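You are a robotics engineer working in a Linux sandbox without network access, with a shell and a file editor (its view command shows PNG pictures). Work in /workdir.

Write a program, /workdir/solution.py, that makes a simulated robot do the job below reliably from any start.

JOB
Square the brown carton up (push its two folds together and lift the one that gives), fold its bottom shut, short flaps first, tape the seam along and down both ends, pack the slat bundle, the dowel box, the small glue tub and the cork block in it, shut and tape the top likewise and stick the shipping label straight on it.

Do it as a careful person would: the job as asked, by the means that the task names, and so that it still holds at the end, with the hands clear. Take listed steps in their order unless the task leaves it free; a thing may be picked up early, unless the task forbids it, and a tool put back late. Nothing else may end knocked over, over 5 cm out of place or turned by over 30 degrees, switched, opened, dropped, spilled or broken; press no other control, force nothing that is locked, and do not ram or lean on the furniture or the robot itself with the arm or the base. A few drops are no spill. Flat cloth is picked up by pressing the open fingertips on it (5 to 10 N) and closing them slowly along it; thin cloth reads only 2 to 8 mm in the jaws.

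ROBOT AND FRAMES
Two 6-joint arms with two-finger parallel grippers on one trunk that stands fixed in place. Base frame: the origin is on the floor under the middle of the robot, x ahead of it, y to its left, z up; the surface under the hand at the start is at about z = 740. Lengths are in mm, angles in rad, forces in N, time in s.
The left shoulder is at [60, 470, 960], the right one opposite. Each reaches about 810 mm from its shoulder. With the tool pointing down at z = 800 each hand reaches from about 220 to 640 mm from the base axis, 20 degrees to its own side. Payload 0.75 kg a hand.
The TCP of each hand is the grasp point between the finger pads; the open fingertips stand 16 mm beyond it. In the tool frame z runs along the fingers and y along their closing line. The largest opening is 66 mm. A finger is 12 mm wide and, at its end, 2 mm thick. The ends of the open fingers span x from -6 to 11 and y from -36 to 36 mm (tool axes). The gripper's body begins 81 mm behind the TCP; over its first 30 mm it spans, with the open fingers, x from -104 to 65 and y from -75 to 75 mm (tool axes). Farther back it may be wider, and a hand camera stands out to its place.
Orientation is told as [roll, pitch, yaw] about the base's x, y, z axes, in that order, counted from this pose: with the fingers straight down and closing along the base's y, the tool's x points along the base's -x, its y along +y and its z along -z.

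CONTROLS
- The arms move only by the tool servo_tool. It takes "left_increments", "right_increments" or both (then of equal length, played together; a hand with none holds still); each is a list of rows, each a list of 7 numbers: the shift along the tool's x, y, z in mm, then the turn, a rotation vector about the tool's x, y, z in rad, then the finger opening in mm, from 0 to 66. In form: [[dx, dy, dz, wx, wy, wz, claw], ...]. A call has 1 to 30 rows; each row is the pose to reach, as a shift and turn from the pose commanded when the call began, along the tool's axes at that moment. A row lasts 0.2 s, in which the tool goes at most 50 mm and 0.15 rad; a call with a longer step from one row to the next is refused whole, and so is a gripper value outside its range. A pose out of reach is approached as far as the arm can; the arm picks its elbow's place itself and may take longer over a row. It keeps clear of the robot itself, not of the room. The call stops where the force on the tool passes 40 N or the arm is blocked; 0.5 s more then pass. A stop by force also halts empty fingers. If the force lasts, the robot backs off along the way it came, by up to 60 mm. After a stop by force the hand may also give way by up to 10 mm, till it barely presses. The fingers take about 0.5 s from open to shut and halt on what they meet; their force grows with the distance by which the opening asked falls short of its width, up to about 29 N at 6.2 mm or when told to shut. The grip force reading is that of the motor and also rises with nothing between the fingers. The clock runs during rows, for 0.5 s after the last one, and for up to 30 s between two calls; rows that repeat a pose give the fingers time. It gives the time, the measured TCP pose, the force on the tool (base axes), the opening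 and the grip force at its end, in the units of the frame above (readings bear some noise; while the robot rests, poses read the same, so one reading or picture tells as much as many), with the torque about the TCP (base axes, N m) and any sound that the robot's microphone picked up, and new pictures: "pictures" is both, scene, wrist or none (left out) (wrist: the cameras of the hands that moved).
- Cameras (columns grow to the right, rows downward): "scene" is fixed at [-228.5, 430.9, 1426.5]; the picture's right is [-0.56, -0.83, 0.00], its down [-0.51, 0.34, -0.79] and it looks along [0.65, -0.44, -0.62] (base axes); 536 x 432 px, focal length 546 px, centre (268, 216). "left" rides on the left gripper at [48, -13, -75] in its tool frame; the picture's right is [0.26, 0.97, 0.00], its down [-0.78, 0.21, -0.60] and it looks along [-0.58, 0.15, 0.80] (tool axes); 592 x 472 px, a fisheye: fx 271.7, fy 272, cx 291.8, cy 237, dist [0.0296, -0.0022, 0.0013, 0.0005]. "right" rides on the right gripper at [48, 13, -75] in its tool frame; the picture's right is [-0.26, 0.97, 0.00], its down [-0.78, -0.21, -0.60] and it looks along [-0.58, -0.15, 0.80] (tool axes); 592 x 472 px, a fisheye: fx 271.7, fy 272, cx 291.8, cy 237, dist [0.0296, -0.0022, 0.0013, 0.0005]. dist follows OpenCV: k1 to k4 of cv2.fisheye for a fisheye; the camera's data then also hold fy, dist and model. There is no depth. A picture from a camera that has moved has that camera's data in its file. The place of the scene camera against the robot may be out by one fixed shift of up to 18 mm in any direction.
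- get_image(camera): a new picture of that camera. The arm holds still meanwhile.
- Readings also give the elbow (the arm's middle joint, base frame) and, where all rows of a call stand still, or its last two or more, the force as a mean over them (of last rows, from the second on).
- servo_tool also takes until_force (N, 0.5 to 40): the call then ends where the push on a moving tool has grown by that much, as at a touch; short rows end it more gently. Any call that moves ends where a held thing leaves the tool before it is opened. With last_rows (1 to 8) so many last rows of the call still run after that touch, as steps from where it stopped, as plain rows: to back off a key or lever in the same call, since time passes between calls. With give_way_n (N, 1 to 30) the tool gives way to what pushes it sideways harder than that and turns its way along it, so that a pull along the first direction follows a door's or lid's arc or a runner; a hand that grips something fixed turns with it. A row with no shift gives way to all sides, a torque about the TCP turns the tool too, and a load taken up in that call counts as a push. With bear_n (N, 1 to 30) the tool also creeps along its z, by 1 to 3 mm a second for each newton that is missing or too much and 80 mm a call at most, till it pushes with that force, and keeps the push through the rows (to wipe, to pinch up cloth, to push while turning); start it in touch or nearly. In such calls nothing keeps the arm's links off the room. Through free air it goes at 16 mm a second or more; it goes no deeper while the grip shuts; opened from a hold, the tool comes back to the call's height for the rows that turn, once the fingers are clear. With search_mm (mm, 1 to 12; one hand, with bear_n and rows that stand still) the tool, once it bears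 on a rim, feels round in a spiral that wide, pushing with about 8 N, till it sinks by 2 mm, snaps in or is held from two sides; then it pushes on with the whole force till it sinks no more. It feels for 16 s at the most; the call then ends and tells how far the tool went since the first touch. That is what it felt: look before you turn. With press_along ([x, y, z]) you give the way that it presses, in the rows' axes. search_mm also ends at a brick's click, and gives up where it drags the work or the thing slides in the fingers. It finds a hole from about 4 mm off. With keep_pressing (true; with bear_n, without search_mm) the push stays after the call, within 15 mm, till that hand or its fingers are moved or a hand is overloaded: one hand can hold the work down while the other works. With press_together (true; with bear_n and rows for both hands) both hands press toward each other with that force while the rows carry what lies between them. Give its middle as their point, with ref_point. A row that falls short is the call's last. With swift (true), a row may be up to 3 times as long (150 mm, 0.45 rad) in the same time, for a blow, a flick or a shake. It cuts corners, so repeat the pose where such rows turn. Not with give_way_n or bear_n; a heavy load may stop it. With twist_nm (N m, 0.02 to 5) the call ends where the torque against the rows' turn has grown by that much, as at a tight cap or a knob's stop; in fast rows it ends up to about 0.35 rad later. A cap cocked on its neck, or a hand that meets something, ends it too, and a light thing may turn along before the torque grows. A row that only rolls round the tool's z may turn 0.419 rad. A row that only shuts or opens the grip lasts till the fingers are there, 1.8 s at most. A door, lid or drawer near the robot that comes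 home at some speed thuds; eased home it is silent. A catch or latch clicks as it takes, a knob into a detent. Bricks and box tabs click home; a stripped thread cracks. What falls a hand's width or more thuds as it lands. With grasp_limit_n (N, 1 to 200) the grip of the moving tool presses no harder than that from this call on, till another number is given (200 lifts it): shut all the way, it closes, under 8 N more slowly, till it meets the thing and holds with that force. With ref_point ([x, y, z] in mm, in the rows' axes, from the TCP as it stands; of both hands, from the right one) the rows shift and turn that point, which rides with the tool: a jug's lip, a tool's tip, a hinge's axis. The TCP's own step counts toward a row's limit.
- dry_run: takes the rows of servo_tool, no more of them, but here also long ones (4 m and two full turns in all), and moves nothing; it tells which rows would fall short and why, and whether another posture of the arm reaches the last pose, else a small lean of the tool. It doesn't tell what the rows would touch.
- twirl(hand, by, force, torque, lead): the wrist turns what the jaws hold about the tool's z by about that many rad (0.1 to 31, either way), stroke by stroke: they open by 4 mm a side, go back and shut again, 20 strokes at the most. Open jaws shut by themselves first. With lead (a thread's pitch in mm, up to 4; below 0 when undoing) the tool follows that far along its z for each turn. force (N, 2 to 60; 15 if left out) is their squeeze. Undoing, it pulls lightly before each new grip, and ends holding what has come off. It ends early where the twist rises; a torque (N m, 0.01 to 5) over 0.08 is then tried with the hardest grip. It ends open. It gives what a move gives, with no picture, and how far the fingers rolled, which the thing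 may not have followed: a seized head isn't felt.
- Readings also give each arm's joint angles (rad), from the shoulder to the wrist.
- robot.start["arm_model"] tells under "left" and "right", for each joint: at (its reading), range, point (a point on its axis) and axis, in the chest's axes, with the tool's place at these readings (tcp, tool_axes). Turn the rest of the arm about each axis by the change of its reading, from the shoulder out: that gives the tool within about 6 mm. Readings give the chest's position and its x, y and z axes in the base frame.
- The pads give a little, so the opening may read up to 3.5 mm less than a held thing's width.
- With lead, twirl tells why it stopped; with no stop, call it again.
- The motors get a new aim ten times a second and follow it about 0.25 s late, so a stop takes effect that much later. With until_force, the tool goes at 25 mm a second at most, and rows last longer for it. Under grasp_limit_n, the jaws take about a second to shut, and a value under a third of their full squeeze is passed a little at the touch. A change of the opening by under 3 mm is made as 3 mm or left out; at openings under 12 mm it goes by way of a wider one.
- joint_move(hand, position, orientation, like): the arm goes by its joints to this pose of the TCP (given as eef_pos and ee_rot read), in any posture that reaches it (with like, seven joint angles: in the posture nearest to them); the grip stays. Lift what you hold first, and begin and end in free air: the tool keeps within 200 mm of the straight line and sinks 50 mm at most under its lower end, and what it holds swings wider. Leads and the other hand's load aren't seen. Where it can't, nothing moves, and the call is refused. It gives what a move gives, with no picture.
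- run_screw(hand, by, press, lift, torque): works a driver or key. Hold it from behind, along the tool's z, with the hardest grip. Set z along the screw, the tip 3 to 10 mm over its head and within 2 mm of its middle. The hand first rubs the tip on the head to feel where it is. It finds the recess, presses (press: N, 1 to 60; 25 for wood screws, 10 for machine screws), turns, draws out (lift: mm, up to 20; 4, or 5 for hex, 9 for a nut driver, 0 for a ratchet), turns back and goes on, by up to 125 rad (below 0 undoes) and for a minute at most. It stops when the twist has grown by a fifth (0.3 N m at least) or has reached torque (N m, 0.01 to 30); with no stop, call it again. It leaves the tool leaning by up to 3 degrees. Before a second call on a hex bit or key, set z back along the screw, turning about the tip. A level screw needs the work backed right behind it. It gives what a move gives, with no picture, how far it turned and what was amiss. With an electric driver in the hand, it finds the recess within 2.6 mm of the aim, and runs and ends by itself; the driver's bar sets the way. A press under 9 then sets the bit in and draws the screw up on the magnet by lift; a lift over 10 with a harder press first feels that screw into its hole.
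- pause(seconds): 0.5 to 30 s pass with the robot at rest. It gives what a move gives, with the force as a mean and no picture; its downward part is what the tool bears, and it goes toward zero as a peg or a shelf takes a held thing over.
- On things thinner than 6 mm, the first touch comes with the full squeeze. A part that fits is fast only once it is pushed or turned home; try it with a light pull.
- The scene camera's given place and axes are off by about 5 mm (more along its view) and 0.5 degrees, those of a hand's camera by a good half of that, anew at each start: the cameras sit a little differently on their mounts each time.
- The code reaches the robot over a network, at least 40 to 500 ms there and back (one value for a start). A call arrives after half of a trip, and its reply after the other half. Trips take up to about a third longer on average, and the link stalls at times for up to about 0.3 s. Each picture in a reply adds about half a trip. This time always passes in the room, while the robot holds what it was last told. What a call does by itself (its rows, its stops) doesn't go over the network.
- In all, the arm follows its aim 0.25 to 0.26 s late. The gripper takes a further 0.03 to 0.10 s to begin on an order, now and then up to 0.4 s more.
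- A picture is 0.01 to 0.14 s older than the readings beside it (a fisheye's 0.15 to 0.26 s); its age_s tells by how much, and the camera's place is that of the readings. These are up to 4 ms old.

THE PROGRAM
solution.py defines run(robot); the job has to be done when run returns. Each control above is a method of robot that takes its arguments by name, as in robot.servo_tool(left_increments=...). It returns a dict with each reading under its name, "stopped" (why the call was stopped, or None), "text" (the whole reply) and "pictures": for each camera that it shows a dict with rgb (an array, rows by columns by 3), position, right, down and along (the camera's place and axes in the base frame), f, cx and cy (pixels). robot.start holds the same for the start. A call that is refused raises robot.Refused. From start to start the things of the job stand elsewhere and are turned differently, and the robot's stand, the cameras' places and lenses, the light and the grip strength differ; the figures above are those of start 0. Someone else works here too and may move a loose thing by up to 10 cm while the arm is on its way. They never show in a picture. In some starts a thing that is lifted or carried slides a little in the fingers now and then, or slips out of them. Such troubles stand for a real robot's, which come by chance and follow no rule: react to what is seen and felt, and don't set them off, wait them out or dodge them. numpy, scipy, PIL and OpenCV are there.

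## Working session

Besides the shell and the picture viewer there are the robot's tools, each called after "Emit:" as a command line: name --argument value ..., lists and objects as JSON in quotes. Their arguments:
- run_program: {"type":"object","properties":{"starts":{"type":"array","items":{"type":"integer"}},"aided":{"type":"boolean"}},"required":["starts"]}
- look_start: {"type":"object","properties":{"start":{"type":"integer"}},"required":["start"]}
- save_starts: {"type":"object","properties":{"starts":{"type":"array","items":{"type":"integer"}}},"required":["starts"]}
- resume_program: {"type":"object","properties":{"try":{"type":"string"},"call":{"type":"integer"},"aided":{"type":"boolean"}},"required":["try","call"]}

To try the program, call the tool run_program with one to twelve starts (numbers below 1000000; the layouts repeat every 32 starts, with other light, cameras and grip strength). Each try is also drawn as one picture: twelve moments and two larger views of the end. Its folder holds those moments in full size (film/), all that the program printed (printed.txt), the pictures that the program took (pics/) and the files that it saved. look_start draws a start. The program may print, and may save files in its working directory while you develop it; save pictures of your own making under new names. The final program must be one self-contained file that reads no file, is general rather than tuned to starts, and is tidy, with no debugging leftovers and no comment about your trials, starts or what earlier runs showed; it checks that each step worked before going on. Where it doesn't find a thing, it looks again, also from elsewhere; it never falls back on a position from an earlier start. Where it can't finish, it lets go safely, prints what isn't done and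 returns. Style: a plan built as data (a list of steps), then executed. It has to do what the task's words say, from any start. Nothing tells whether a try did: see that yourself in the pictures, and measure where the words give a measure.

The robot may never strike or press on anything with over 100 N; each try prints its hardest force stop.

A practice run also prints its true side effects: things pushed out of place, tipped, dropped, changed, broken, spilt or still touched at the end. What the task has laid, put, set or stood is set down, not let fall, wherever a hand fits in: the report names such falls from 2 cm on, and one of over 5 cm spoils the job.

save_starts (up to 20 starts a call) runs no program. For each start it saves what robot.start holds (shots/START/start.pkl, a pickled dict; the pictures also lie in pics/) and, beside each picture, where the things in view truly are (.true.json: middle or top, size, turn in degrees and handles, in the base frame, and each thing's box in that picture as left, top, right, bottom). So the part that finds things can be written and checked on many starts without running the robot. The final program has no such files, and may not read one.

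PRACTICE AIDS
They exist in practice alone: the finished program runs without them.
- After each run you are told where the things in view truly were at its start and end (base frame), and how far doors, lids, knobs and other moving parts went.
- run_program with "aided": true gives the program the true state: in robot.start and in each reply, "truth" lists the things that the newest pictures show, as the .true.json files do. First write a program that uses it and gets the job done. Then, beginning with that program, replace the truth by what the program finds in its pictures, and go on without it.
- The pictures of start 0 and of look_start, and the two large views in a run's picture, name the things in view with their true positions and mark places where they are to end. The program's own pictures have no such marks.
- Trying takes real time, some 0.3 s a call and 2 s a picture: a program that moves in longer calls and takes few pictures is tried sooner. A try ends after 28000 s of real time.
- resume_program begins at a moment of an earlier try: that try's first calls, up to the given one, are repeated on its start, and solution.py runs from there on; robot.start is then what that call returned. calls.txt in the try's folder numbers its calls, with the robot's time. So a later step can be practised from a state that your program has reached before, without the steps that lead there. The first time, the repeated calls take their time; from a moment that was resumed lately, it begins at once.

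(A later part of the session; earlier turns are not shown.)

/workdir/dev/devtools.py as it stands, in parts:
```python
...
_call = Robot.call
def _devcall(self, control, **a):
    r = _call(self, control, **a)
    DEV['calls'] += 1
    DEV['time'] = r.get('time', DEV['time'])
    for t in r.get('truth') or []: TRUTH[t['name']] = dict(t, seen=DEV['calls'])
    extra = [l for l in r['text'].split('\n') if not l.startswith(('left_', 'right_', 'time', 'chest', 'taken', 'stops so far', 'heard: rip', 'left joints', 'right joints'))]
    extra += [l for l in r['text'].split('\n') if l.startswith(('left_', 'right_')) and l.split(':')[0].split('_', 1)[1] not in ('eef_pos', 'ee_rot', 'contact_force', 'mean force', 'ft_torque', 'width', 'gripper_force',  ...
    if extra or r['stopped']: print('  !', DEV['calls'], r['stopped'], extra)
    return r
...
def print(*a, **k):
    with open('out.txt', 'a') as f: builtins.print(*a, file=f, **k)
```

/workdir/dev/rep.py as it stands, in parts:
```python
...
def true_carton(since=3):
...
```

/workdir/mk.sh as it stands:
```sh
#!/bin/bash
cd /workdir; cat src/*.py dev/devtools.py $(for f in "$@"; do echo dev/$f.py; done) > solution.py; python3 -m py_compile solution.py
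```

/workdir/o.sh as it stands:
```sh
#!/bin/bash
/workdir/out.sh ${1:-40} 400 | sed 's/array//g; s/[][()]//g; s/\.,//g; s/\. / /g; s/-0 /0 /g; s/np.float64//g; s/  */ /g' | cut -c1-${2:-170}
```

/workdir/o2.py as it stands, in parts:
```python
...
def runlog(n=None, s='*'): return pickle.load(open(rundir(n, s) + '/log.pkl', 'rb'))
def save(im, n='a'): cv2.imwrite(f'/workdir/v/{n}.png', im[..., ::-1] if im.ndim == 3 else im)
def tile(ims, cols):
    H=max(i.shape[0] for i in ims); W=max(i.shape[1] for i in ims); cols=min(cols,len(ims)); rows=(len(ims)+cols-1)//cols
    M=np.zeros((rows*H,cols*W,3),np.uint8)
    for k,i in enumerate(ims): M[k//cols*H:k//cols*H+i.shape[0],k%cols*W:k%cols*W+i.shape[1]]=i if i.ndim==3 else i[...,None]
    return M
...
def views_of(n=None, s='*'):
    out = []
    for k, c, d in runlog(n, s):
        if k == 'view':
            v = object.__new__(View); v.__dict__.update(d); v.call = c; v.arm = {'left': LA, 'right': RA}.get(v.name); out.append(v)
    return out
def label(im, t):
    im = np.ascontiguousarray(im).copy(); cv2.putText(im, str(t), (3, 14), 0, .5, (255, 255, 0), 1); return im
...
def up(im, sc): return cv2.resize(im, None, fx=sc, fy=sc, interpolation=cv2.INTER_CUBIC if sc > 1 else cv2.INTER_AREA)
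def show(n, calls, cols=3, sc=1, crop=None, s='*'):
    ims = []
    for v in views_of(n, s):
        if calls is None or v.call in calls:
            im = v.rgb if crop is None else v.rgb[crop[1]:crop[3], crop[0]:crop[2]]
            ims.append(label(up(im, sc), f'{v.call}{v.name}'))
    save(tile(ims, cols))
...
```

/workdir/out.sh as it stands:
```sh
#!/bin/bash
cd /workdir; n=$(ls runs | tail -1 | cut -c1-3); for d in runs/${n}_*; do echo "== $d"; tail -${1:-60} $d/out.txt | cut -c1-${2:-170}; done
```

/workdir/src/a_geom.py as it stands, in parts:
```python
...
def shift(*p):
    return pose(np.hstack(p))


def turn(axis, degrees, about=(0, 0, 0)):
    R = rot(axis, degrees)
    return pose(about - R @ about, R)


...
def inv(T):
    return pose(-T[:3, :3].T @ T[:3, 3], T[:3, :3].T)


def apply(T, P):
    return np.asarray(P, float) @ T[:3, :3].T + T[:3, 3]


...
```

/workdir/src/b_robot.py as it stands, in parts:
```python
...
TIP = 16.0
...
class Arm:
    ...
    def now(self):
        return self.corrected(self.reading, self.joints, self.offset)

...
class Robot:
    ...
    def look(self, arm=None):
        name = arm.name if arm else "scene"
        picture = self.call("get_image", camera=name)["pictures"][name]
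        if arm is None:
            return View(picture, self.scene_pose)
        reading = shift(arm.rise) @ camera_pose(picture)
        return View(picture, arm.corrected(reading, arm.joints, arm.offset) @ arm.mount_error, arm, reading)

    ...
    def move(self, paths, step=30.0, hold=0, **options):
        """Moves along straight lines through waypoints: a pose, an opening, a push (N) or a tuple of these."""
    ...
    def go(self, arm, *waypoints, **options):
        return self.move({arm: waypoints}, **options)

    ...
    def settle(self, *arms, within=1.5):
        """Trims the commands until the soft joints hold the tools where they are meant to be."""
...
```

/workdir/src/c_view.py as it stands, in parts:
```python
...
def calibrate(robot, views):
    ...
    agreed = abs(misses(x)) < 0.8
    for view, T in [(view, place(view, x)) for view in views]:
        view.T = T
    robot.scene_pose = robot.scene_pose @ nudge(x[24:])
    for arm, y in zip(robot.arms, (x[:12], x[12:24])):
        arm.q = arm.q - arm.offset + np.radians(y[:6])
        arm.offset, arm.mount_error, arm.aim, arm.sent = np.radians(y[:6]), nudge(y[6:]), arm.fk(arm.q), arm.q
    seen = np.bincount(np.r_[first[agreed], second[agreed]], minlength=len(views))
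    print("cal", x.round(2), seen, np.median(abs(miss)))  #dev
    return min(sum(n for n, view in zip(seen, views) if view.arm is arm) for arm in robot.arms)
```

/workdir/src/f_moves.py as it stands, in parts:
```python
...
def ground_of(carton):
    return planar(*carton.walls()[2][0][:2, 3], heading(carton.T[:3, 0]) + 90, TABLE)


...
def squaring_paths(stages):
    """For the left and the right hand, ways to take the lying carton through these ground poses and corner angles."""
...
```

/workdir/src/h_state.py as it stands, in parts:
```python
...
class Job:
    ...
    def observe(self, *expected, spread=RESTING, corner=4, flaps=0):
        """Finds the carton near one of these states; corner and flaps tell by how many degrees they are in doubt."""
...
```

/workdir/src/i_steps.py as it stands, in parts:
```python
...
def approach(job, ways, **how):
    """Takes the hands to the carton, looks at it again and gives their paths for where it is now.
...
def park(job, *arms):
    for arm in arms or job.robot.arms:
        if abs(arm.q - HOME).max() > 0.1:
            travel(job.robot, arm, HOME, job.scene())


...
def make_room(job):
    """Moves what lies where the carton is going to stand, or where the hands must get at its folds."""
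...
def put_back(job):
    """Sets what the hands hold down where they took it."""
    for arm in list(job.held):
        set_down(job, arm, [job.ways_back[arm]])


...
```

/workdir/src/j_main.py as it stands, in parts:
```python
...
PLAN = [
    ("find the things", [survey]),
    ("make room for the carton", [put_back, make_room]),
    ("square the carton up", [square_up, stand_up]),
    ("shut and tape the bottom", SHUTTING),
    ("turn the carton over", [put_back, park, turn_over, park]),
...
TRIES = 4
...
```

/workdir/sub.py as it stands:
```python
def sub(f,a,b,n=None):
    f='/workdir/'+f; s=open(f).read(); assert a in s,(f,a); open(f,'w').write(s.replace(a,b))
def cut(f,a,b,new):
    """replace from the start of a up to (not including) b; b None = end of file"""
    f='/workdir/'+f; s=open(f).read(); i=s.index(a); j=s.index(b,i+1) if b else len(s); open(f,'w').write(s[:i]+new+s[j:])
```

```bash
cd /workdir && python3 - <<'E'
from sub import *
sub('dev/devtools.py',"""    r = _call(self, control, **a)
""","""    try: r = _call(self, control, **a)
    except Refusal as e:
        print('  REFUSED', DEV['calls'], control, str(e)[:330 if DEV.get('ref') != str(e) else 20], np.round(a.get('like', 0), 2)); DEV['ref'] = str(e); raise
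""")
sub('dev/devtools.py',"""print('  !', DEV['calls'], r['stopped'], extra)""","""print('  !', DEV['calls'], *[e.split('; the commanded')[0] for e in extra])""")
sub('src/c_view.py','''    print("cal", x.round(2), seen, np.median(abs(miss)))  #dev\n''','')
E
cat > dev/y2.py <<'E'
STOP = 3; TRIES = 1
def room(job):
    try: make_room(job)
    except Failure as e:
        print('room', e); put_back(job); park(job)
def exp(job):
    robot = job.robot; left, right = robot.arms
    def ways(carton):
        g = ground_of(carton); stages = [(g, 2), (g, 20), (g, 32)]
        lows, highs = squaring_paths(stages)
        return {left: [p[:3] for p in lows[:2]], right: [p[:3] for p in highs[:2]]}, ()
    paths = approach(job, ways); g0 = ground_of(job.carton)
    for tilt, height in ((32, 9), (32, 7.5), (32, 10.5), (32, 6), (42, 9), (42, 7.5), (32, 8.3), (42, 8.3)):
        g = ground_of(job.carton); inward = g[:3, 1]
        low, high = (g @ inv(g0) @ paths[a][1][0] for a in robot.arms)
        low = turn(g[:3, 0], 32 - tilt, apply(low, TIP * Z)) @ low
        try:
            robot.move({left: [(shift(0, 0, 14) @ low, 0 * Z)], right: [(shift(0, 0, 9) @ high, 0 * Z)]}, step=12, hold=2)
            robot.settle(left, right)
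            robot.move({left: [(low, -7 * Z)], right: [(shift(0, 0, -10) @ high, -4 * Z)]}, step=4, hold=4)
            o = [f'tilt {tilt} h {height} touch {left.now[2, 3] - low[2, 3]:.1f} {right.now[2, 3] - high[2, 3] + 9.2:.1f}']
            low, high = (shift(0, 0, arm.now[2, 3] - T[2, 3]) @ T for arm, T in ((left, low), (right, high)))
            robot.go(right, (shift(height * Z) @ high, 0 * Z), shift(height * Z + 12 * inward) @ high, step=5, hold=2)
            for _ in range(3):
                e = high[2, 3] + height - right.now[2, 3]
                if abs(e) < .4: break
                robot.go(right, shift(e * Z + 2 * inward) @ right.aim, hold=1)
            robot.move({left: [-9 * inward - 7 * Z], right: [9 * inward]}, hold=2)
            o.append(f'got {right.now[2, 3] - high[2, 3]:.1f}')
            pressed = right.aim
            robot.go(right, shift(0, 0, 22) @ pressed, step=4, hold=2)
            for force in (13, 17, 20, 23, 26, 29):
                robot.move({left: [-force * inward - 7 * Z], right: [force * inward]}, hold=5)
                robot.look(left); c = true_carton(0).corner
                o.append(f'| {force}:{c:.1f} {left.force[1]:.0f},{right.force[1]:.0f} z{left.now[2, 3] - low[2, 3]:.1f}')
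                if c > 7: break
            robot.move({left: [-9 * inward - 7 * Z], right: [(pressed, 9 * inward)]}, step=4, hold=2)
        except Failure as e: o.append(str(e)[:60])
        print(*o)
        robot.move({left: [0 * Z, shift(12 * inward) @ low], right: [0 * Z, shift(10 * Z) @ high]}, step=8, hold=2)
        job.observe(corner=1)
PLAN[1:3] = [('room', [room]), ('exp', [exp])]
E
./mk.sh rep y2
```

```text
(no output)
```

Emit:
run_program --starts '[15,10,24]' --aided true

```text
start 15: the program ran to its end; ended at 363 s after 213 calls; force stops 0; side effects: none; picture: runs/084_start15/film.png
truly, at the start (base frame, mm): brown carton middle [433.0, 75.0, 742.0], turned -90.0 degrees; slat bundle middle [451.0, 364.0, 755.0], turned -178.0 degrees; brown carton inside top [393.0, 75.0, 818.0], turned -90.0 degrees; dowel box middle [431.0, 476.0, 757.0], turned 71.0 degrees; small glue tub middle [609.0, 54.0, 757.0], turned 3.0 degrees; cork block middle [610.0, 206.0, 754.0], turned 98.0 degrees; shipping label middle [493.0, -445.0, 815.0], turned -90.0 degrees; brown carton back bottom flap middle [349.0, -75.0, 751.0], turned to 0.0 degrees (shut 90.0, open 0.0); brown carton back wall middle [433.0, -75.0, 751.0], turned to 178.0 degrees (shut 90.0, open 0.0); brown carton left wall middle [433.0, 110.0, 748.0], turned to 2.0 degrees (shut 90.0, open 0.0); brown carton left top flap middle [513.0, 110.0, 748.0], turned to 0.0 degrees (shut 90.0, open 0.0); brown carton left bottom flap middle [353.0, 110.0, 748.0], turned to 0.0 degrees (shut 90.0, open 0.0); brown carton front bottom flap middle [349.0, 75.0, 742.0], turned to 0.0 degrees (shut 90.0, open 0.0); brown carton back top flap middle [517.0, -75.0, 751.0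], turned to 0.0 degrees (shut 90.0, open 0.0); brown carton front top flap middle [517.0, 75.0, 742.0], turned to 0.0 degrees (shut 90.0, open 0.0); red tape gun middle [462.0, -291.0, 769.0], turned 10.0 degrees
truly, at the end (base frame, mm): brown carton middle [408.0, 69.0, 742.0], turned -83.0 degrees; slat bundle middle [451.0, 364.0, 755.0], turned -178.0 degrees; brown carton inside top [368.0, 64.0, 818.0], turned -83.0 degrees; dowel box middle [431.0, 476.0, 757.0], turned 71.0 degrees; small glue tub middle [609.0, 54.0, 757.0], turned 3.0 degrees; cork block middle [610.0, 206.0, 754.0], turned 98.0 degrees; shipping label middle [493.0, -445.0, 815.0], turned -90.0 degrees; brown carton left wall middle [403.0, 104.0, 748.0], turned to 2.0 degrees (shut 90.0, open 0.0); brown carton back wall middle [426.0, -79.0, 751.0], turned to 178.0 degrees (shut 90.0, open 0.0); brown carton back top flap middle [510.0, -69.0, 751.0], turned to -0.0 degrees (shut 90.0, open 0.0); brown carton left bottom flap middle [324.0, 94.0, 748.0], turned to 0.0 degrees (shut 90.0, open 0.0); brown carton left top flap middle [483.0, 114.0, 748.0], turned to 0.0 degrees (shut 90.0, open 0.0); brown carton back bottom flap middle [343.0, -90.0, 751.0], turned to 0.0 degrees (shut 90.0, open 0.0); red tape gun middle [531.0, -284.0, 769.0], turned -12.0 degrees; brown carton front bottom flap middle [324.0, 59.0, 742.0], turned to 0.0 degrees (shut 90.0, open 0.0); label feeder middle [519.0, -445.0, 777.0], turned -90.0 degrees
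truly, parts that move: brown carton back bottom flap turns from 90 (shut) to 0 (open) degrees: 0 at the start, 0 to 0 on the way, 0 at the end; brown carton back wall turns from 90 (shut) to 0 (open) degrees: 178 at the start, 168 to 178 on the way, 178 at the end; brown carton left wall turns from 90 (shut) to 0 (open) degrees: 2 at the start, 2 to 12 on the way, 2 at the end; brown carton left top flap turns from 90 (shut) to 0 (open) degrees: 0 at the start, 0 to 0 on the way, 0 at the end; brown carton left bottom flap turns from 90 (shut) to 0 (open) degrees: 0 at the start, 0 to 0 on the way, 0 at the end; brown carton front bottom flap turns from 90 (shut) to 0 (open) degrees: 0 at the start, 0 to 0 on the way, 0 at the end; brown carton back top flap turns from 90 (shut) to 0 (open) degrees: 0 at the start, 0 to 0 on the way, -0 at the end; brown carton front top flap turns from 90 (shut) to 0 (open) degrees: 0 at the start, 0 to 0 on the way, 0 at the end

start 10: the program ran to its end; ended at 360 s after 200 calls; force stops 3, the hardest at 42 N; side effects: pk slats is still touched; picture: runs/084_start10/film.png
truly, at the start (base frame, mm): brown carton middle [330.0, 74.0, 742.0], turned -95.0 degrees; slat bundle middle [370.0, 307.0, 755.0], turned 158.0 degrees; brown carton inside top [290.0, 78.0, 818.0], turned -95.0 degrees; dowel box middle [331.0, 418.0, 757.0], turned -168.0 degrees; small glue tub middle [510.0, 393.0, 757.0], turned -55.0 degrees; cork block middle [574.0, 178.0, 754.0], turned 155.0 degrees; shipping label middle [503.0, -483.0, 815.0], turned -92.0 degrees; brown carton back wall middle [317.0, -75.0, 751.0], turned to 178.0 degrees (shut 90.0, open 0.0); brown carton back top flap middle [400.0, -82.0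, 751.0], turned to 0.0 degrees (shut 90.0, open 0.0); brown carton back bottom flap middle [233.0, -68.0, 751.0], turned to 0.0 degrees (shut 90.0, open 0.0); brown carton front top flap middle [413.0, 67.0, 742.0], turned to 0.0 degrees (shut 90.0, open 0.0); brown carton left wall middle [333.0, 109.0, 748.0], turned to 2.0 degrees (shut 90.0, open 0.0); brown carton left top flap middle [412.0, 102.0, 748.0], turned to 0.0 degrees (shut 90.0, open 0.0); brown carton front bottom flap middle [246.0, 81.0, 742.0], turned to 0.0 degrees (shut 90.0, open 0.0); brown carton left bottom flap middle [253.0, 116.0, 748.0], turned to 0.0 degrees (shut 90.0, open 0.0); red tape gun middle [448.0, -270.0, 769.0], turned 16.0 degrees
truly, at the end (base frame, mm): brown carton middle [321.0, 69.0, 742.0], turned -95.0 degrees; slat bundle middle [380.0, 311.0, 755.0], turned 160.0 degrees; brown carton inside top [282.0, 72.0, 818.0], turned -95.0 degrees; dowel box middle [331.0, 418.0, 757.0], turned -168.0 degrees; small glue tub middle [510.0, 393.0, 757.0], turned -55.0 degrees; cork block middle [574.0, 178.0, 754.0], turned 155.0 degrees; shipping label middle [503.0, -483.0, 815.0], turned -92.0 degrees; brown carton left wall middle [324.0, 104.0, 748.0], turned to 2.0 degrees (shut 90.0, open 0.0); brown carton back wall middle [308.0, -81.0, 751.0], turned to 178.0 degrees (shut 90.0, open 0.0); brown carton left top flap middle [404.0, 97.0, 748.0], turned to 0.0 degrees (shut 90.0, open 0.0); brown carton left bottom flap middle [245.0, 111.0, 748.0], turned to 0.0 degrees (shut 90.0, open 0.0); brown carton back top flap middle [392.0, -88.0, 751.0], turned to 0.0 degrees (shut 90.0, open 0.0); brown carton back bottom flap middle [225.0, -73.0, 751.0], turned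 to 0.0 degrees (shut 90.0, open 0.0); brown carton front top flap middle [405.0, 62.0, 742.0], turned to 0.0 degrees (shut 90.0, open 0.0); brown carton front bottom flap middle [238.0, 76.0, 742.0], turned to 0.0 degrees (shut 90.0, open 0.0); red tape gun middle [539.0, -285.0, 769.0], turned -14.0 degrees
truly, parts that move: brown carton back wall turns from 90 (shut) to 0 (open) degrees: 178 at the start, 168.9 to 178 on the way, 178 at the end; brown carton back top flap turns from 90 (shut) to 0 (open) degrees: 0 at the start, 0 to 0 on the way, 0 at the end; brown carton back bottom flap turns from 90 (shut) to 0 (open) degrees: 0 at the start, 0 to 0 on the way, 0 at the end; brown carton front top flap turns from 90 (shut) to 0 (open) degrees: 0 at the start, 0 to 0 on the way, 0 at the end; brown carton left wall turns from 90 (shut) to 0 (open) degrees: 2 at the start, 2 to 11.1 on the way, 2 at the end; brown carton left top flap turns from 90 (shut) to 0 (open) degrees: 0 at the start, 0 to 0 on the way, 0 at the end; brown carton front bottom flap turns from 90 (shut) to 0 (open) degrees: 0 at the start, 0 to 0 on the way, 0 at the end; brown carton left bottom flap turns from 90 (shut) to 0 (open) degrees: 0 at the start, 0 to 0 on the way, 0 at the end

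start 24: the program ran to its end; ended at 446 s after 228 calls; force stops 1, the hardest at 41 N; side effects: pk dowels is still touched; picture: runs/084_start24/film.png
truly, at the start (base frame, mm): brown carton middle [433.0, 25.0, 742.0], turned -90.0 degrees; slat bundle middle [621.0, 138.0, 755.0], turned 64.0 degrees; brown carton inside top [393.0, 25.0, 818.0], turned -90.0 degrees; dowel box middle [471.0, 353.0, 757.0], turned 27.0 degrees; small glue tub middle [347.0, 415.0, 757.0], turned 179.0 degrees; cork block middle [629.0, 287.0, 754.0], turned -11.0 degrees; shipping label middle [493.0, -495.0, 815.0], turned -90.0 degrees; brown carton back bottom flap middle [349.0, -125.0, 751.0], turned to 0.0 degrees (shut 90.0, open 0.0); brown carton back wall middle [433.0, -125.0, 751.0], turned to 178.0 degrees (shut 90.0, open 0.0); brown carton front bottom flap middle [349.0, 25.0, 742.0], turned to 0.0 degrees (shut 90.0, open 0.0); brown carton left bottom flap middle [353.0, 60.0, 748.0], turned to 0.0 degrees (shut 90.0, open 0.0); brown carton back top flap middle [517.0, -125.0, 751.0], turned to 0.0 degrees (shut 90.0, open 0.0); brown carton left wall middle [433.0, 60.0, 748.0], turned to 2.0 degrees (shut 90.0, open 0.0); brown carton front top flap middle [517.0, 25.0, 742.0], turned to 0.0 degrees (shut 90.0, open 0.0); brown carton left top flap middle [513.0, 60.0, 748.0], turned to 0.0 degrees (shut 90.0, open 0.0); red tape gun middle [462.0, -341.0, 769.0], turned 10.0 degrees
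truly, at the end (base frame, mm): brown carton middle [455.0, 142.0, 742.0], turned -90.0 degrees; slat bundle middle [625.0, 138.0, 755.0], turned 67.0 degrees; brown carton inside top [416.0, 142.0, 818.0], turned -90.0 degrees; dowel box middle [484.0, 383.0, 757.0], turned 5.0 degrees; small glue tub middle [347.0, 415.0, 757.0], turned 179.0 degrees; cork block middle [629.0, 287.0, 754.0], turned -11.0 degrees; shipping label middle [493.0, -495.0, 815.0], turned -90.0 degrees; brown carton left wall middle [455.0, 177.0, 748.0], turned to 2.0 degrees (shut 90.0, open 0.0); brown carton back wall middle [455.0, -8.0, 751.0], turned to 178.0 degrees (shut 90.0, open 0.0); brown carton left top flap middle [535.0, 177.0, 748.0], turned to -0.1 degrees (shut 90.0, open 0.0); brown carton left bottom flap middle [375.0, 177.0, 749.0], turned to -0.5 degrees (shut 90.0, open 0.0); brown carton back top flap middle [539.0, -9.0, 751.0], turned to 0.0 degrees (shut 90.0, open 0.0); brown carton back bottom flap middle [371.0, -8.0, 751.0], turned to -0.7 degrees (shut 90.0, open 0.0); brown carton front bottom flap middle [371.0, 142.0, 742.0], turned to 0.9 degrees (shut 90.0, open 0.0); red tape gun middle [532.0, -338.0, 769.0], turned -14.0 degrees; leaflet middle [797.0, -50.0, 873.0], turned -90.0 degrees
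truly, parts that move: brown carton back bottom flap turns from 90 (shut) to 0 (open) degrees: 0 at the start, -0.7 to 0 on the way, -0.7 at the end; brown carton back wall turns from 90 (shut) to 0 (open) degrees: 178 at the start, 168.5 to 178 on the way, 178 at the end; brown carton front bottom flap turns from 90 (shut) to 0 (open) degrees: 0 at the start, 0 to 1.1 on the way, 0.9 at the end; brown carton left bottom flap turns from 90 (shut) to 0 (open) degrees: 0 at the start, -0.7 to 0 on the way, -0.5 at the end; brown carton back top flap turns from 90 (shut) to 0 (open) degrees: 0 at the start, 0 to 0 on the way, 0 at the end; brown carton left wall turns from 90 (shut) to 0 (open) degrees: 2 at the start, 2 to 11.5 on the way, 2 at the end; brown carton front top flap turns from 90 (shut) to 0 (open) degrees: 0 at the start, 0 to 0.4 on the way, 0.4 at the end; brown carton left top flap turns from 90 (shut) to 0 (open) degrees: 0 at the start, -0.1 to 0 on the way, -0.1 at the end
```

```bash
cd /workdir && ./o.sh 60 400 | grep -v "^ L#\|^ pick\|^ F \|^ C#"
```

```text
== runs/084_start10
 rise -3.7
 found gun 0.7 feeder 0.8 slat 0.4 dowel 0.4 tub 0.4 cork 0.7
CK 0.0 survey call 44 t=69
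 spot gun 10.0 530 -290 -15
 grip gun 21.8 33.6 0.3 -0.4 0 
 G#61 gun 98 0.77 d 1 2 -3 r 0.2 2.8 0.8 w21.8 true -1 1 -3
 down 1.6 1.9 3.3
CK 1.0 room call 72 t=136
tilt 32 h 9 touch -0.9 -0.3 got 11.4 | 13:2.0 8,0 z0.2 | 17:2.0 3,-1 z0.1 | 20:2.0 5,1 z0.1 | 23:2.0 2,1 z0.6 | 26:2.0 3,0 z1.5 | 29:2.0 2,1 z1.9
tilt 32 h 7.5 touch -0.9 -0.5 got 8.0 | 13:4.7 12,-9 z-0.2 | 17:11.0 16,-12 z-0.2
tilt 32 h 10.5 touch -0.9 -0.4 got 10.8 | 13:2.0 13,-9 z-0.0 | 17:8.3 15,-8 z0.0
tilt 32 h 6 touch -1.1 0.4 got 5.4 | 13:4.6 17,-8 z-0.1 | 17:10.8 19,-12 z-0.1
 ! 158 stopped in row 6 left hand: the force on the tool passed its limit at 42 N the readings are from after the stop
tilt 32 h 6 touch -1.1 0.4 got 5.4 | 13:4.6 17,-8 z-0.1 | 17:10.8 19,-12 z-0.1 stopped in row 6 left hand: the force on the tool passed i
 ! 167 stopped in row 6 left hand: the force on the tool passed its limit at 40 N the readings are from after the stop
tilt 32 h 6 touch -1.1 0.4 got 5.4 | 13:4.6 17,-8 z-0.1 | 17:10.8 19,-12 z-0.1 stopped in row 6 left hand: the force on the tool passed i stopped in row 6 left hand: the force on the tool passed i
tilt 32 h 8.3 touch -0.9 -0.3 got 10.3 | 13:2.0 12,-8 z-0.0 | 17:11.1 17,-11 z-0.1
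 ! 194 stopped in row 6 left hand: the force on the tool passed its limit at 40 N the readings are from after the stop
tilt 32 h 8.3 touch -0.9 -0.3 got 10.3 | 13:2.0 12,-8 z-0.0 | 17:11.1 17,-11 z-0.1 stopped in row 6 left hand: the force on the tool passed i
CK 2.0 exp call 200 t=359
ALL DONE 93
== runs/084_start15
 rise -2.0
 found gun 1.0 feeder 0.7 slat 0.4 dowel 0.6 tub 0.9 cork 0.3
CK 0.0 survey call 44 t=64
 spot gun 10.0 530 -290 -15
 grip gun 21.6 32.3 0.2 -0.3 0.3
 G#62 gun 88 0.71 d 2 2 -4 r 0.9 0.6 1.3 w21.6 true -1 2 0
 down 0.7 1.1 2 
CK 1.0 room call 70 t=126
tilt 32 h 9 touch -0.1 0.1 got 9.7 | 13:2.0 14,-6 z-0.1 | 17:12.0 17,-9 z-0.1
tilt 32 h 7.5 touch 0.2 0.1 got 8.0 | 13:9.7 13,-9 z-0.2
tilt 32 h 10.5 touch -0.1 0.0 got 13.5 | 13:2.0 4,1 z0.3 | 17:2.0 2,0 z1.4 | 20:2.0 3,2 z1.9 | 23:2.0 4,0 z2.6 | 26:2.0 2,3 z3.6 | 29:2.0 3,0 z3.5
tilt 32 h 6 touch 0.0 -0.0 got 6.3 | 13:2.0 16,-10 z0.0 | 17:2.0 18,-12 z0.1 | 20:2.0 23,-15 z0.0 | 23:11.6 22,-18 z0.3
tilt 42 h 9 touch 0.1 -0.3 got 9.4 | 13:10.6 15,-10 z0.1
tilt 42 h 7.5 touch 0.1 -0.1 got 7.1 | 13:5.5 13,-9 z0.2 | 17:11.1 17,-12 z0.1
tilt 32 h 8.3 touch -0.1 -0.1 got 8.5 | 13:10.5 16,-11 z0.1
tilt 42 h 8.3 touch 0.1 -0.1 got 9.6 | 13:9.6 13,-9 z-0.0
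CK 2.0 exp call 213 t=363
ALL DONE 91
== runs/084_start24
 rise -0.3
 found gun 1.2 feeder 0.8 slat 0.5 dowel 0.5 tub 0.6 cork 0.1
CK 0.0 survey call 44 t=78
 spot gun 10.0 530 -340 -15
 grip gun 21.6 32.9 0.2 -0.1 -1 
 G#63 gun 54 0.64 d 0 3 -1 r 1.6 2.4 1.3 w21.6 true -1 2 2
 down 0.3 -0.4 1.8
CK 1.0 room call 71 t=148
tilt 32 h 9 touch 0.4 0.7 got 9.3 | 13:3.9 14,-8 z0.0 | 17:11.4 14,-12 z-0.1
tilt 32 h 7.5 touch 0.4 0.5 got 7.0 | 13:2.0 16,-11 z0.0 | 17:11.1 18,-12 z-0.1
tilt 32 h 10.5 touch 0.2 0.4 got 10.9 | 13:2.0 13,-9 z0.2 | 17:2.0 16,-11 z0.2 | 20:11.5 17,-15 z0.0
tilt 32 h 6 touch 0.3 0.5 got 6.5 | 13:2.0 13,-7 z-0.1 | 17:2.0 16,-13 z-0.1 | 20:2.0 19,-15 z-0.1 | 23:2.0 22,-18 z-0.1 | 26:2.0 24,-19 z0.0 | 29:2.0 27,-20 z0.1
tilt 42 h 9 touch 10.8 0.4 got 12.1 | 13:2.0 -0,0 z-9.4 | 17:2.0 0,0 z-9.3 | 20:2.0 0,1 z-9.4 | 23:2.0 1,-2 z-9.2 | 26:2.0 1,1 z-9.5 | 29:2.0 2,-1 z-8.8
tilt 42 h 7.5 touch 6.1 0.9 got 7.2 | 13:2.0 10,-9 z-1.1 | 17:2.0 13,-15 z-1.1 | 20:2.0 15,-17 z-1.2 | 23:2.0 20,-17 z-1.5 | 26:2.0 23,-21 z-1.7 | 29:2.0 25,-24 z-1.9
tilt 32 h 8.3 touch 0.4 0.6 got 9.0 | 13:2.0 12,-10 z0.1 | 17:11.2 14,-12 z0.0
 ! 222 stopped in row 5 left hand: the force on the tool passed its limit at 41 N the readings are from after the stop
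tilt 32 h 8.3 touch 0.4 0.6 got 9.0 | 13:2.0 12,-10 z0.1 | 17:11.2 14,-12 z0.0 stopped in row 5 left hand: the force on the tool passed i
CK 2.0 exp call 228 t=444
ALL DONE 91
```

```bash
cd /workdir; rm -f v/a.png; cat > /tmp/t.py <<'E'
from o2 import *
show(83,[324,325,330,331,341,342,358,377,378],3,.85,s=9)
E
./py /tmp/t.py; grep -h " s " runs/071*/out.txt runs/077*/out.txt | cut -c1-120
```

```text
(no output)
```

View /workdir/v/a.png

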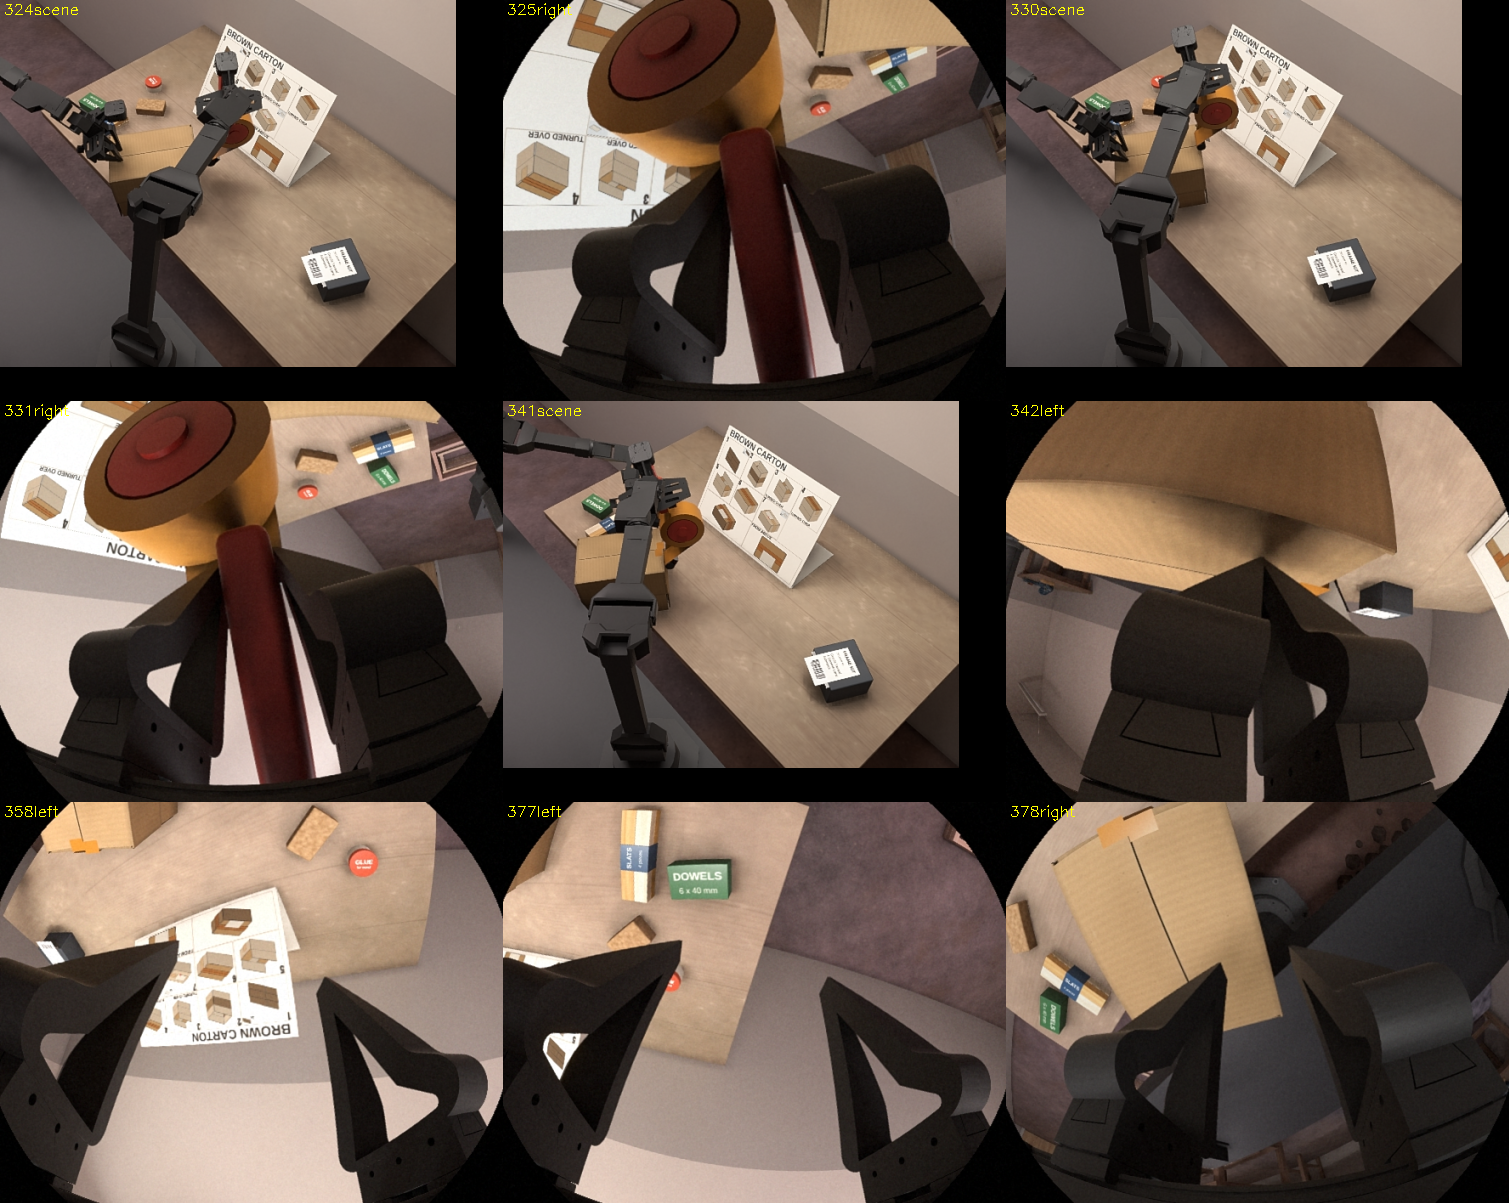

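```bash
cd /workdir && cat > /tmp/t.py <<'E'
from o2 import *
for s in (10,15,24):
  L=[(c,d) for k,c,d in runlog(84,s) if k=='play' and c>75 and 'right' in d]
  o=[];z0=None
  for c,d in L:
    x=d['right']; e=(x['now']-x['aim'])[:3,3]
    if 'left' in d and x['aim'][2,3]<765 and len(x['rows'])>7:
        print(s,*o[:9]); o=[]; z0=x['now'][2,3]; y0=x['aim'][1,3]; continue
    if z0: o.append(f"{'B' if 'left' in d else ''}{x['aim'][2,3]-z0:.1f}>{x['now'][2,3]-z0:.1f}(y{x['now'][1,3]-y0:.0f})")
  print(s,*o[:9])
E
./py /tmp/t.py | cut -c1-150
```

```text
10
10 9.0>9.0(y10) B9.0>11.4(y19) 31.0>35.5(y22) B31.0>37.7(y28) B31.0>41.0(y32) B31.0>43.4(y35) B31.0>45.3(y40) B31.0>46.8(y41) B31.0>49.1(y45)
10 7.5>7.4(y11) B7.5>8.0(y16) 29.5>30.8(y16) B29.5>31.4(y17) B29.5>32.3(y18) B7.5>8.0(y15) B10.0>10.1(y1) B18.7>20.5(y3) B18.7>18.2(y2)
10 10.5>9.9(y11) 11.1>10.3(y13) B11.1>10.8(y19) 33.1>33.5(y19) B33.1>34.0(y20) B33.1>35.5(y20) B11.1>9.8(y17) B10.0>8.0(y0) B18.6>15.4(y6)
10 6.0>8.7(y11) 3.3>7.1(y13) 2.2>5.4(y15) 2.8>5.6(y17) B2.8>5.4(y20) 24.8>26.8(y20) B24.8>27.9(y21) B24.8>28.8(y22) B2.8>5.2(y19)
10 8.3>8.7(y10) 7.9>7.6(y13) 8.5>8.2(y14) B8.5>10.3(y18) 30.5>33.2(y19) B30.5>33.5(y19) B30.5>34.3(y20) B8.5>8.1(y17) B10.0>10.1(y-2)
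15
15 9.0>9.8(y12) 8.2>8.9(y14) B8.2>9.7(y20) 30.2>32.1(y21) B30.2>34.8(y21) B30.2>35.7(y23) B8.2>8.9(y20) B10.0>10.1(y2) B18.1>20.0(y10)
15 7.5>6.0(y12) 9.0>7.5(y14) B9.0>8.0(y19) 31.0>29.8(y18) B31.0>30.5(y19) B9.0>7.4(y17) B10.0>8.1(y0) B18.1>15.4(y5) B18.1>17.6(y6)
15 10.5>12.6(y12) 8.4>10.0(y13) 8.9>10.4(y15) B8.9>13.5(y33) 30.9>35.6(y35) B30.9>40.1(y44) B30.9>42.5(y51) B30.9>45.3(y57) B30.9>46.3(y62)
15 6.0>5.8(y9) B6.0>6.3(y18) 28.0>27.4(y18) B28.0>28.3(y18) B28.0>28.8(y18) B28.0>29.3(y18) B28.0>31.6(y19) B6.0>6.2(y15) B10.0>8.6(y-1)
15 9.0>9.7(y11) 8.3>9.5(y13) 7.8>8.2(y15) 8.5>9.3(y18) B8.5>9.4(y21) 30.5>31.3(y22) B30.5>32.2(y23) B8.5>8.9(y20) B10.0>10.6(y2)
15 7.5>8.0(y12) 7.0>7.5(y13) B7.0>7.1(y20) 29.0>28.7(y20) B29.0>30.0(y20) B29.0>31.9(y21) B7.0>7.7(y18) B10.0>10.7(y0) B18.3>19.3(y8)
15 8.3>9.0(y11) 7.6>7.6(y13) 8.3>7.8(y14) 8.7>8.2(y17) B8.7>8.5(y19) 30.7>30.5(y20) B30.7>31.0(y21) B8.7>8.3(y18) B10.0>9.4(y0)
15 8.3>8.7(y11) B8.3>9.6(y19) 30.3>31.6(y19) B30.3>33.2(y19) B8.3>9.1(y16) B10.0>11.7(y1)
24
24 9.0>8.0(y10) 10.0>8.7(y13) B10.0>9.3(y20) 32.0>31.9(y21) B32.0>32.4(y21) B32.0>33.7(y22) B10.0>9.0(y18) B10.0>8.7(y-0) B17.5>14.8(y8)
24 7.5>8.4(y11) 6.6>7.9(y13) 6.2>8.2(y16) 5.5>7.1(y18) B5.5>7.0(y22) 27.5>28.4(y23) B27.5>29.5(y23) B27.5>30.5(y24) B5.5>6.0(y21)
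24 10.5>10.6(y10) B10.5>10.9(y19) 32.5>33.7(y19) B32.5>34.6(y20) B32.5>35.0(y20) B32.5>35.6(y20) B10.5>10.9(y17) B10.0>10.8(y0) B17.8>17.1(y5)
24 6.0>6.1(y11) B6.0>6.5(y19) 28.0>29.1(y20) B28.0>29.6(y20) B28.0>30.7(y20) B28.0>31.4(y20) B28.0>31.9(y20) B28.0>32.6(y21) B28.0>33.0(y21)
24 9.0>9.3(y12) B9.0>12.1(y30) 31.0>35.3(y31) B31.0>37.2(y38) B31.0>40.2(y46) B31.0>42.9(y53) B31.0>45.4(y59) B31.0>46.5(y64) B31.0>47.5(y71)
24 7.5>8.4(y12) 6.6>7.6(y14) B6.6>7.2(y16) 28.6>28.1(y17) B28.6>29.9(y18) B28.6>30.7(y18) B28.6>31.4(y18) B28.6>32.1(y18) B28.6>33.0(y19)
24 8.3>8.7(y12) B8.3>9.0(y19) 30.3>31.2(y19) B30.3>32.3(y19) B30.3>33.1(y20) B8.3>7.8(y17) B10.0>9.8(y0) B17.6>17.9(y22) B17.6>17.9(y20)
```

```bash
cd /workdir && for r in 071 077; do echo == $r; grep -h -i "rip\|snap" runs/${r}*/out.txt | sed 's/array//g; s/[][()]//g; s/np.float64//g; s/  */ /g' | cut -c1-150; done; rm -f v/a.png; cat > /tmp/t.py <<'E'
from o2 import *
ims=[]
for n in (71,77,81):
    vs=views_of(n); print(n,[(v.call,v.name[0]) for v in vs])
E
./py /tmp/t.py
```

```text
== 071
grip #178 r 422. -322. 775. err 0.2 -1.7 0.6 0. 0.1 -0.5 F 4. 2. 1. w 21.9 32.1
126, 42, 8, -11 -17. 3. 2. 22.3 heard: rip, rip
107, 59, 8, 0, -14 -2. -2. -0. 21.6 heard: rip
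35, 59, 10, 0, -14 4. -3. 1. 21.6 heard: rip, rip
-111, 59, 12, 0, -14 3. -4. 1. 21.6 heard: rip, rip, rip, rip
-126, 46, 54, 8 8. 1. 4. 22.3 heard: rip
-126, 0, 54, 8 9. 2. 2. 22.5 heard: rip
 ! 206 None 'heard: snap'
-126, 0, 46, 8 11. 3. 2. 22.8 heard: snap
== 077
126, -10, 8, -11 -14. 4. 0. 22.1 heard: rip
126, 42, 8, -11 -18. 7. 3. 22.3 heard: rip, snap, rip, rip
107, 59, 8, 0, -14 -1. 1. -1. 21.6 heard: rip
35, 59, 10, 0, -14 6. -2. -1. 21.6 heard: rip, rip
-111, 59, 12, 0, -14 5. -1. 0. 21.6 heard: rip, rip, rip, rip
-126, 46, 54, 8 10. 3. -2. 22.1 heard: rip
-126, 0, 54, 8 12. 3. -3. 22.3 heard: rip, snap, rip
 ! 508 None 'heard: snap'
-126, 0, 46, 8 13. 3. -3. 22.3 heard: snap
71 [(158, 'l'), (159, 'r'), (161, 's'), (162, 'l'), (163, 'r'), (164, 'r'), (165, 'r'), (172, 'r'), (197, 'l'), (198, 'r'), (209, 'l'), (210, 'r'), (217, 'r'), (220, 'r'), (223, 's'), (224, 'l'), (225, 'r'), (236, 'l'), (237, 'r'), (239, 'l'), (240, 'r'), (242, 'l'), (243, 'r'), (245, 'l'), (246, 'r')]
77 [(499, 'l'), (500, 'r'), (511, 'l'), (512, 'r'), (519, 'r'), (522, 'r'), (525, 'r'), (529, 'l'), (530, 'r'), (533, 'l'), (534, 'r'), (536, 'l'), (537, 'r'), (539, 'l'), (540, 'r'), (542, 'l'), (543, 'r'), (545, 'l'), (546, 'r'), (548, 'l'), (549, 'r')]
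81 [(525, 'r'), (526, 's'), (527, 'l'), (528, 'r'), (535, 'r'), (537, 'r'), (544, 'l'), (545, 'r'), (548, 'l'), (549, 'r'), (553, 'l'), (554, 'r'), (558, 'l'), (559, 'r'), (561, 'l'), (562, 'r'), (564, 'l'), (565, 'r'), (567, 'l'), (568, 'r'), (584, 'l'), (585, 'r')]
```

```bash
cd /workdir && rm -f v/a.png; cat > /tmp/t.py <<'E'
from o2 import *
ims=[]
for n,cs in ((71,(223,224,210)),(81,(526,527,585))):
    for v in views_of(n):
        if v.call in cs: ims.append(label(up(v.rgb[110:310,50:300],2) if v.name=='scene' else up(v.rgb,.85),v.call))
save(tile(ims,3))
E
./py /tmp/t.py
```

```text
(no output)
```

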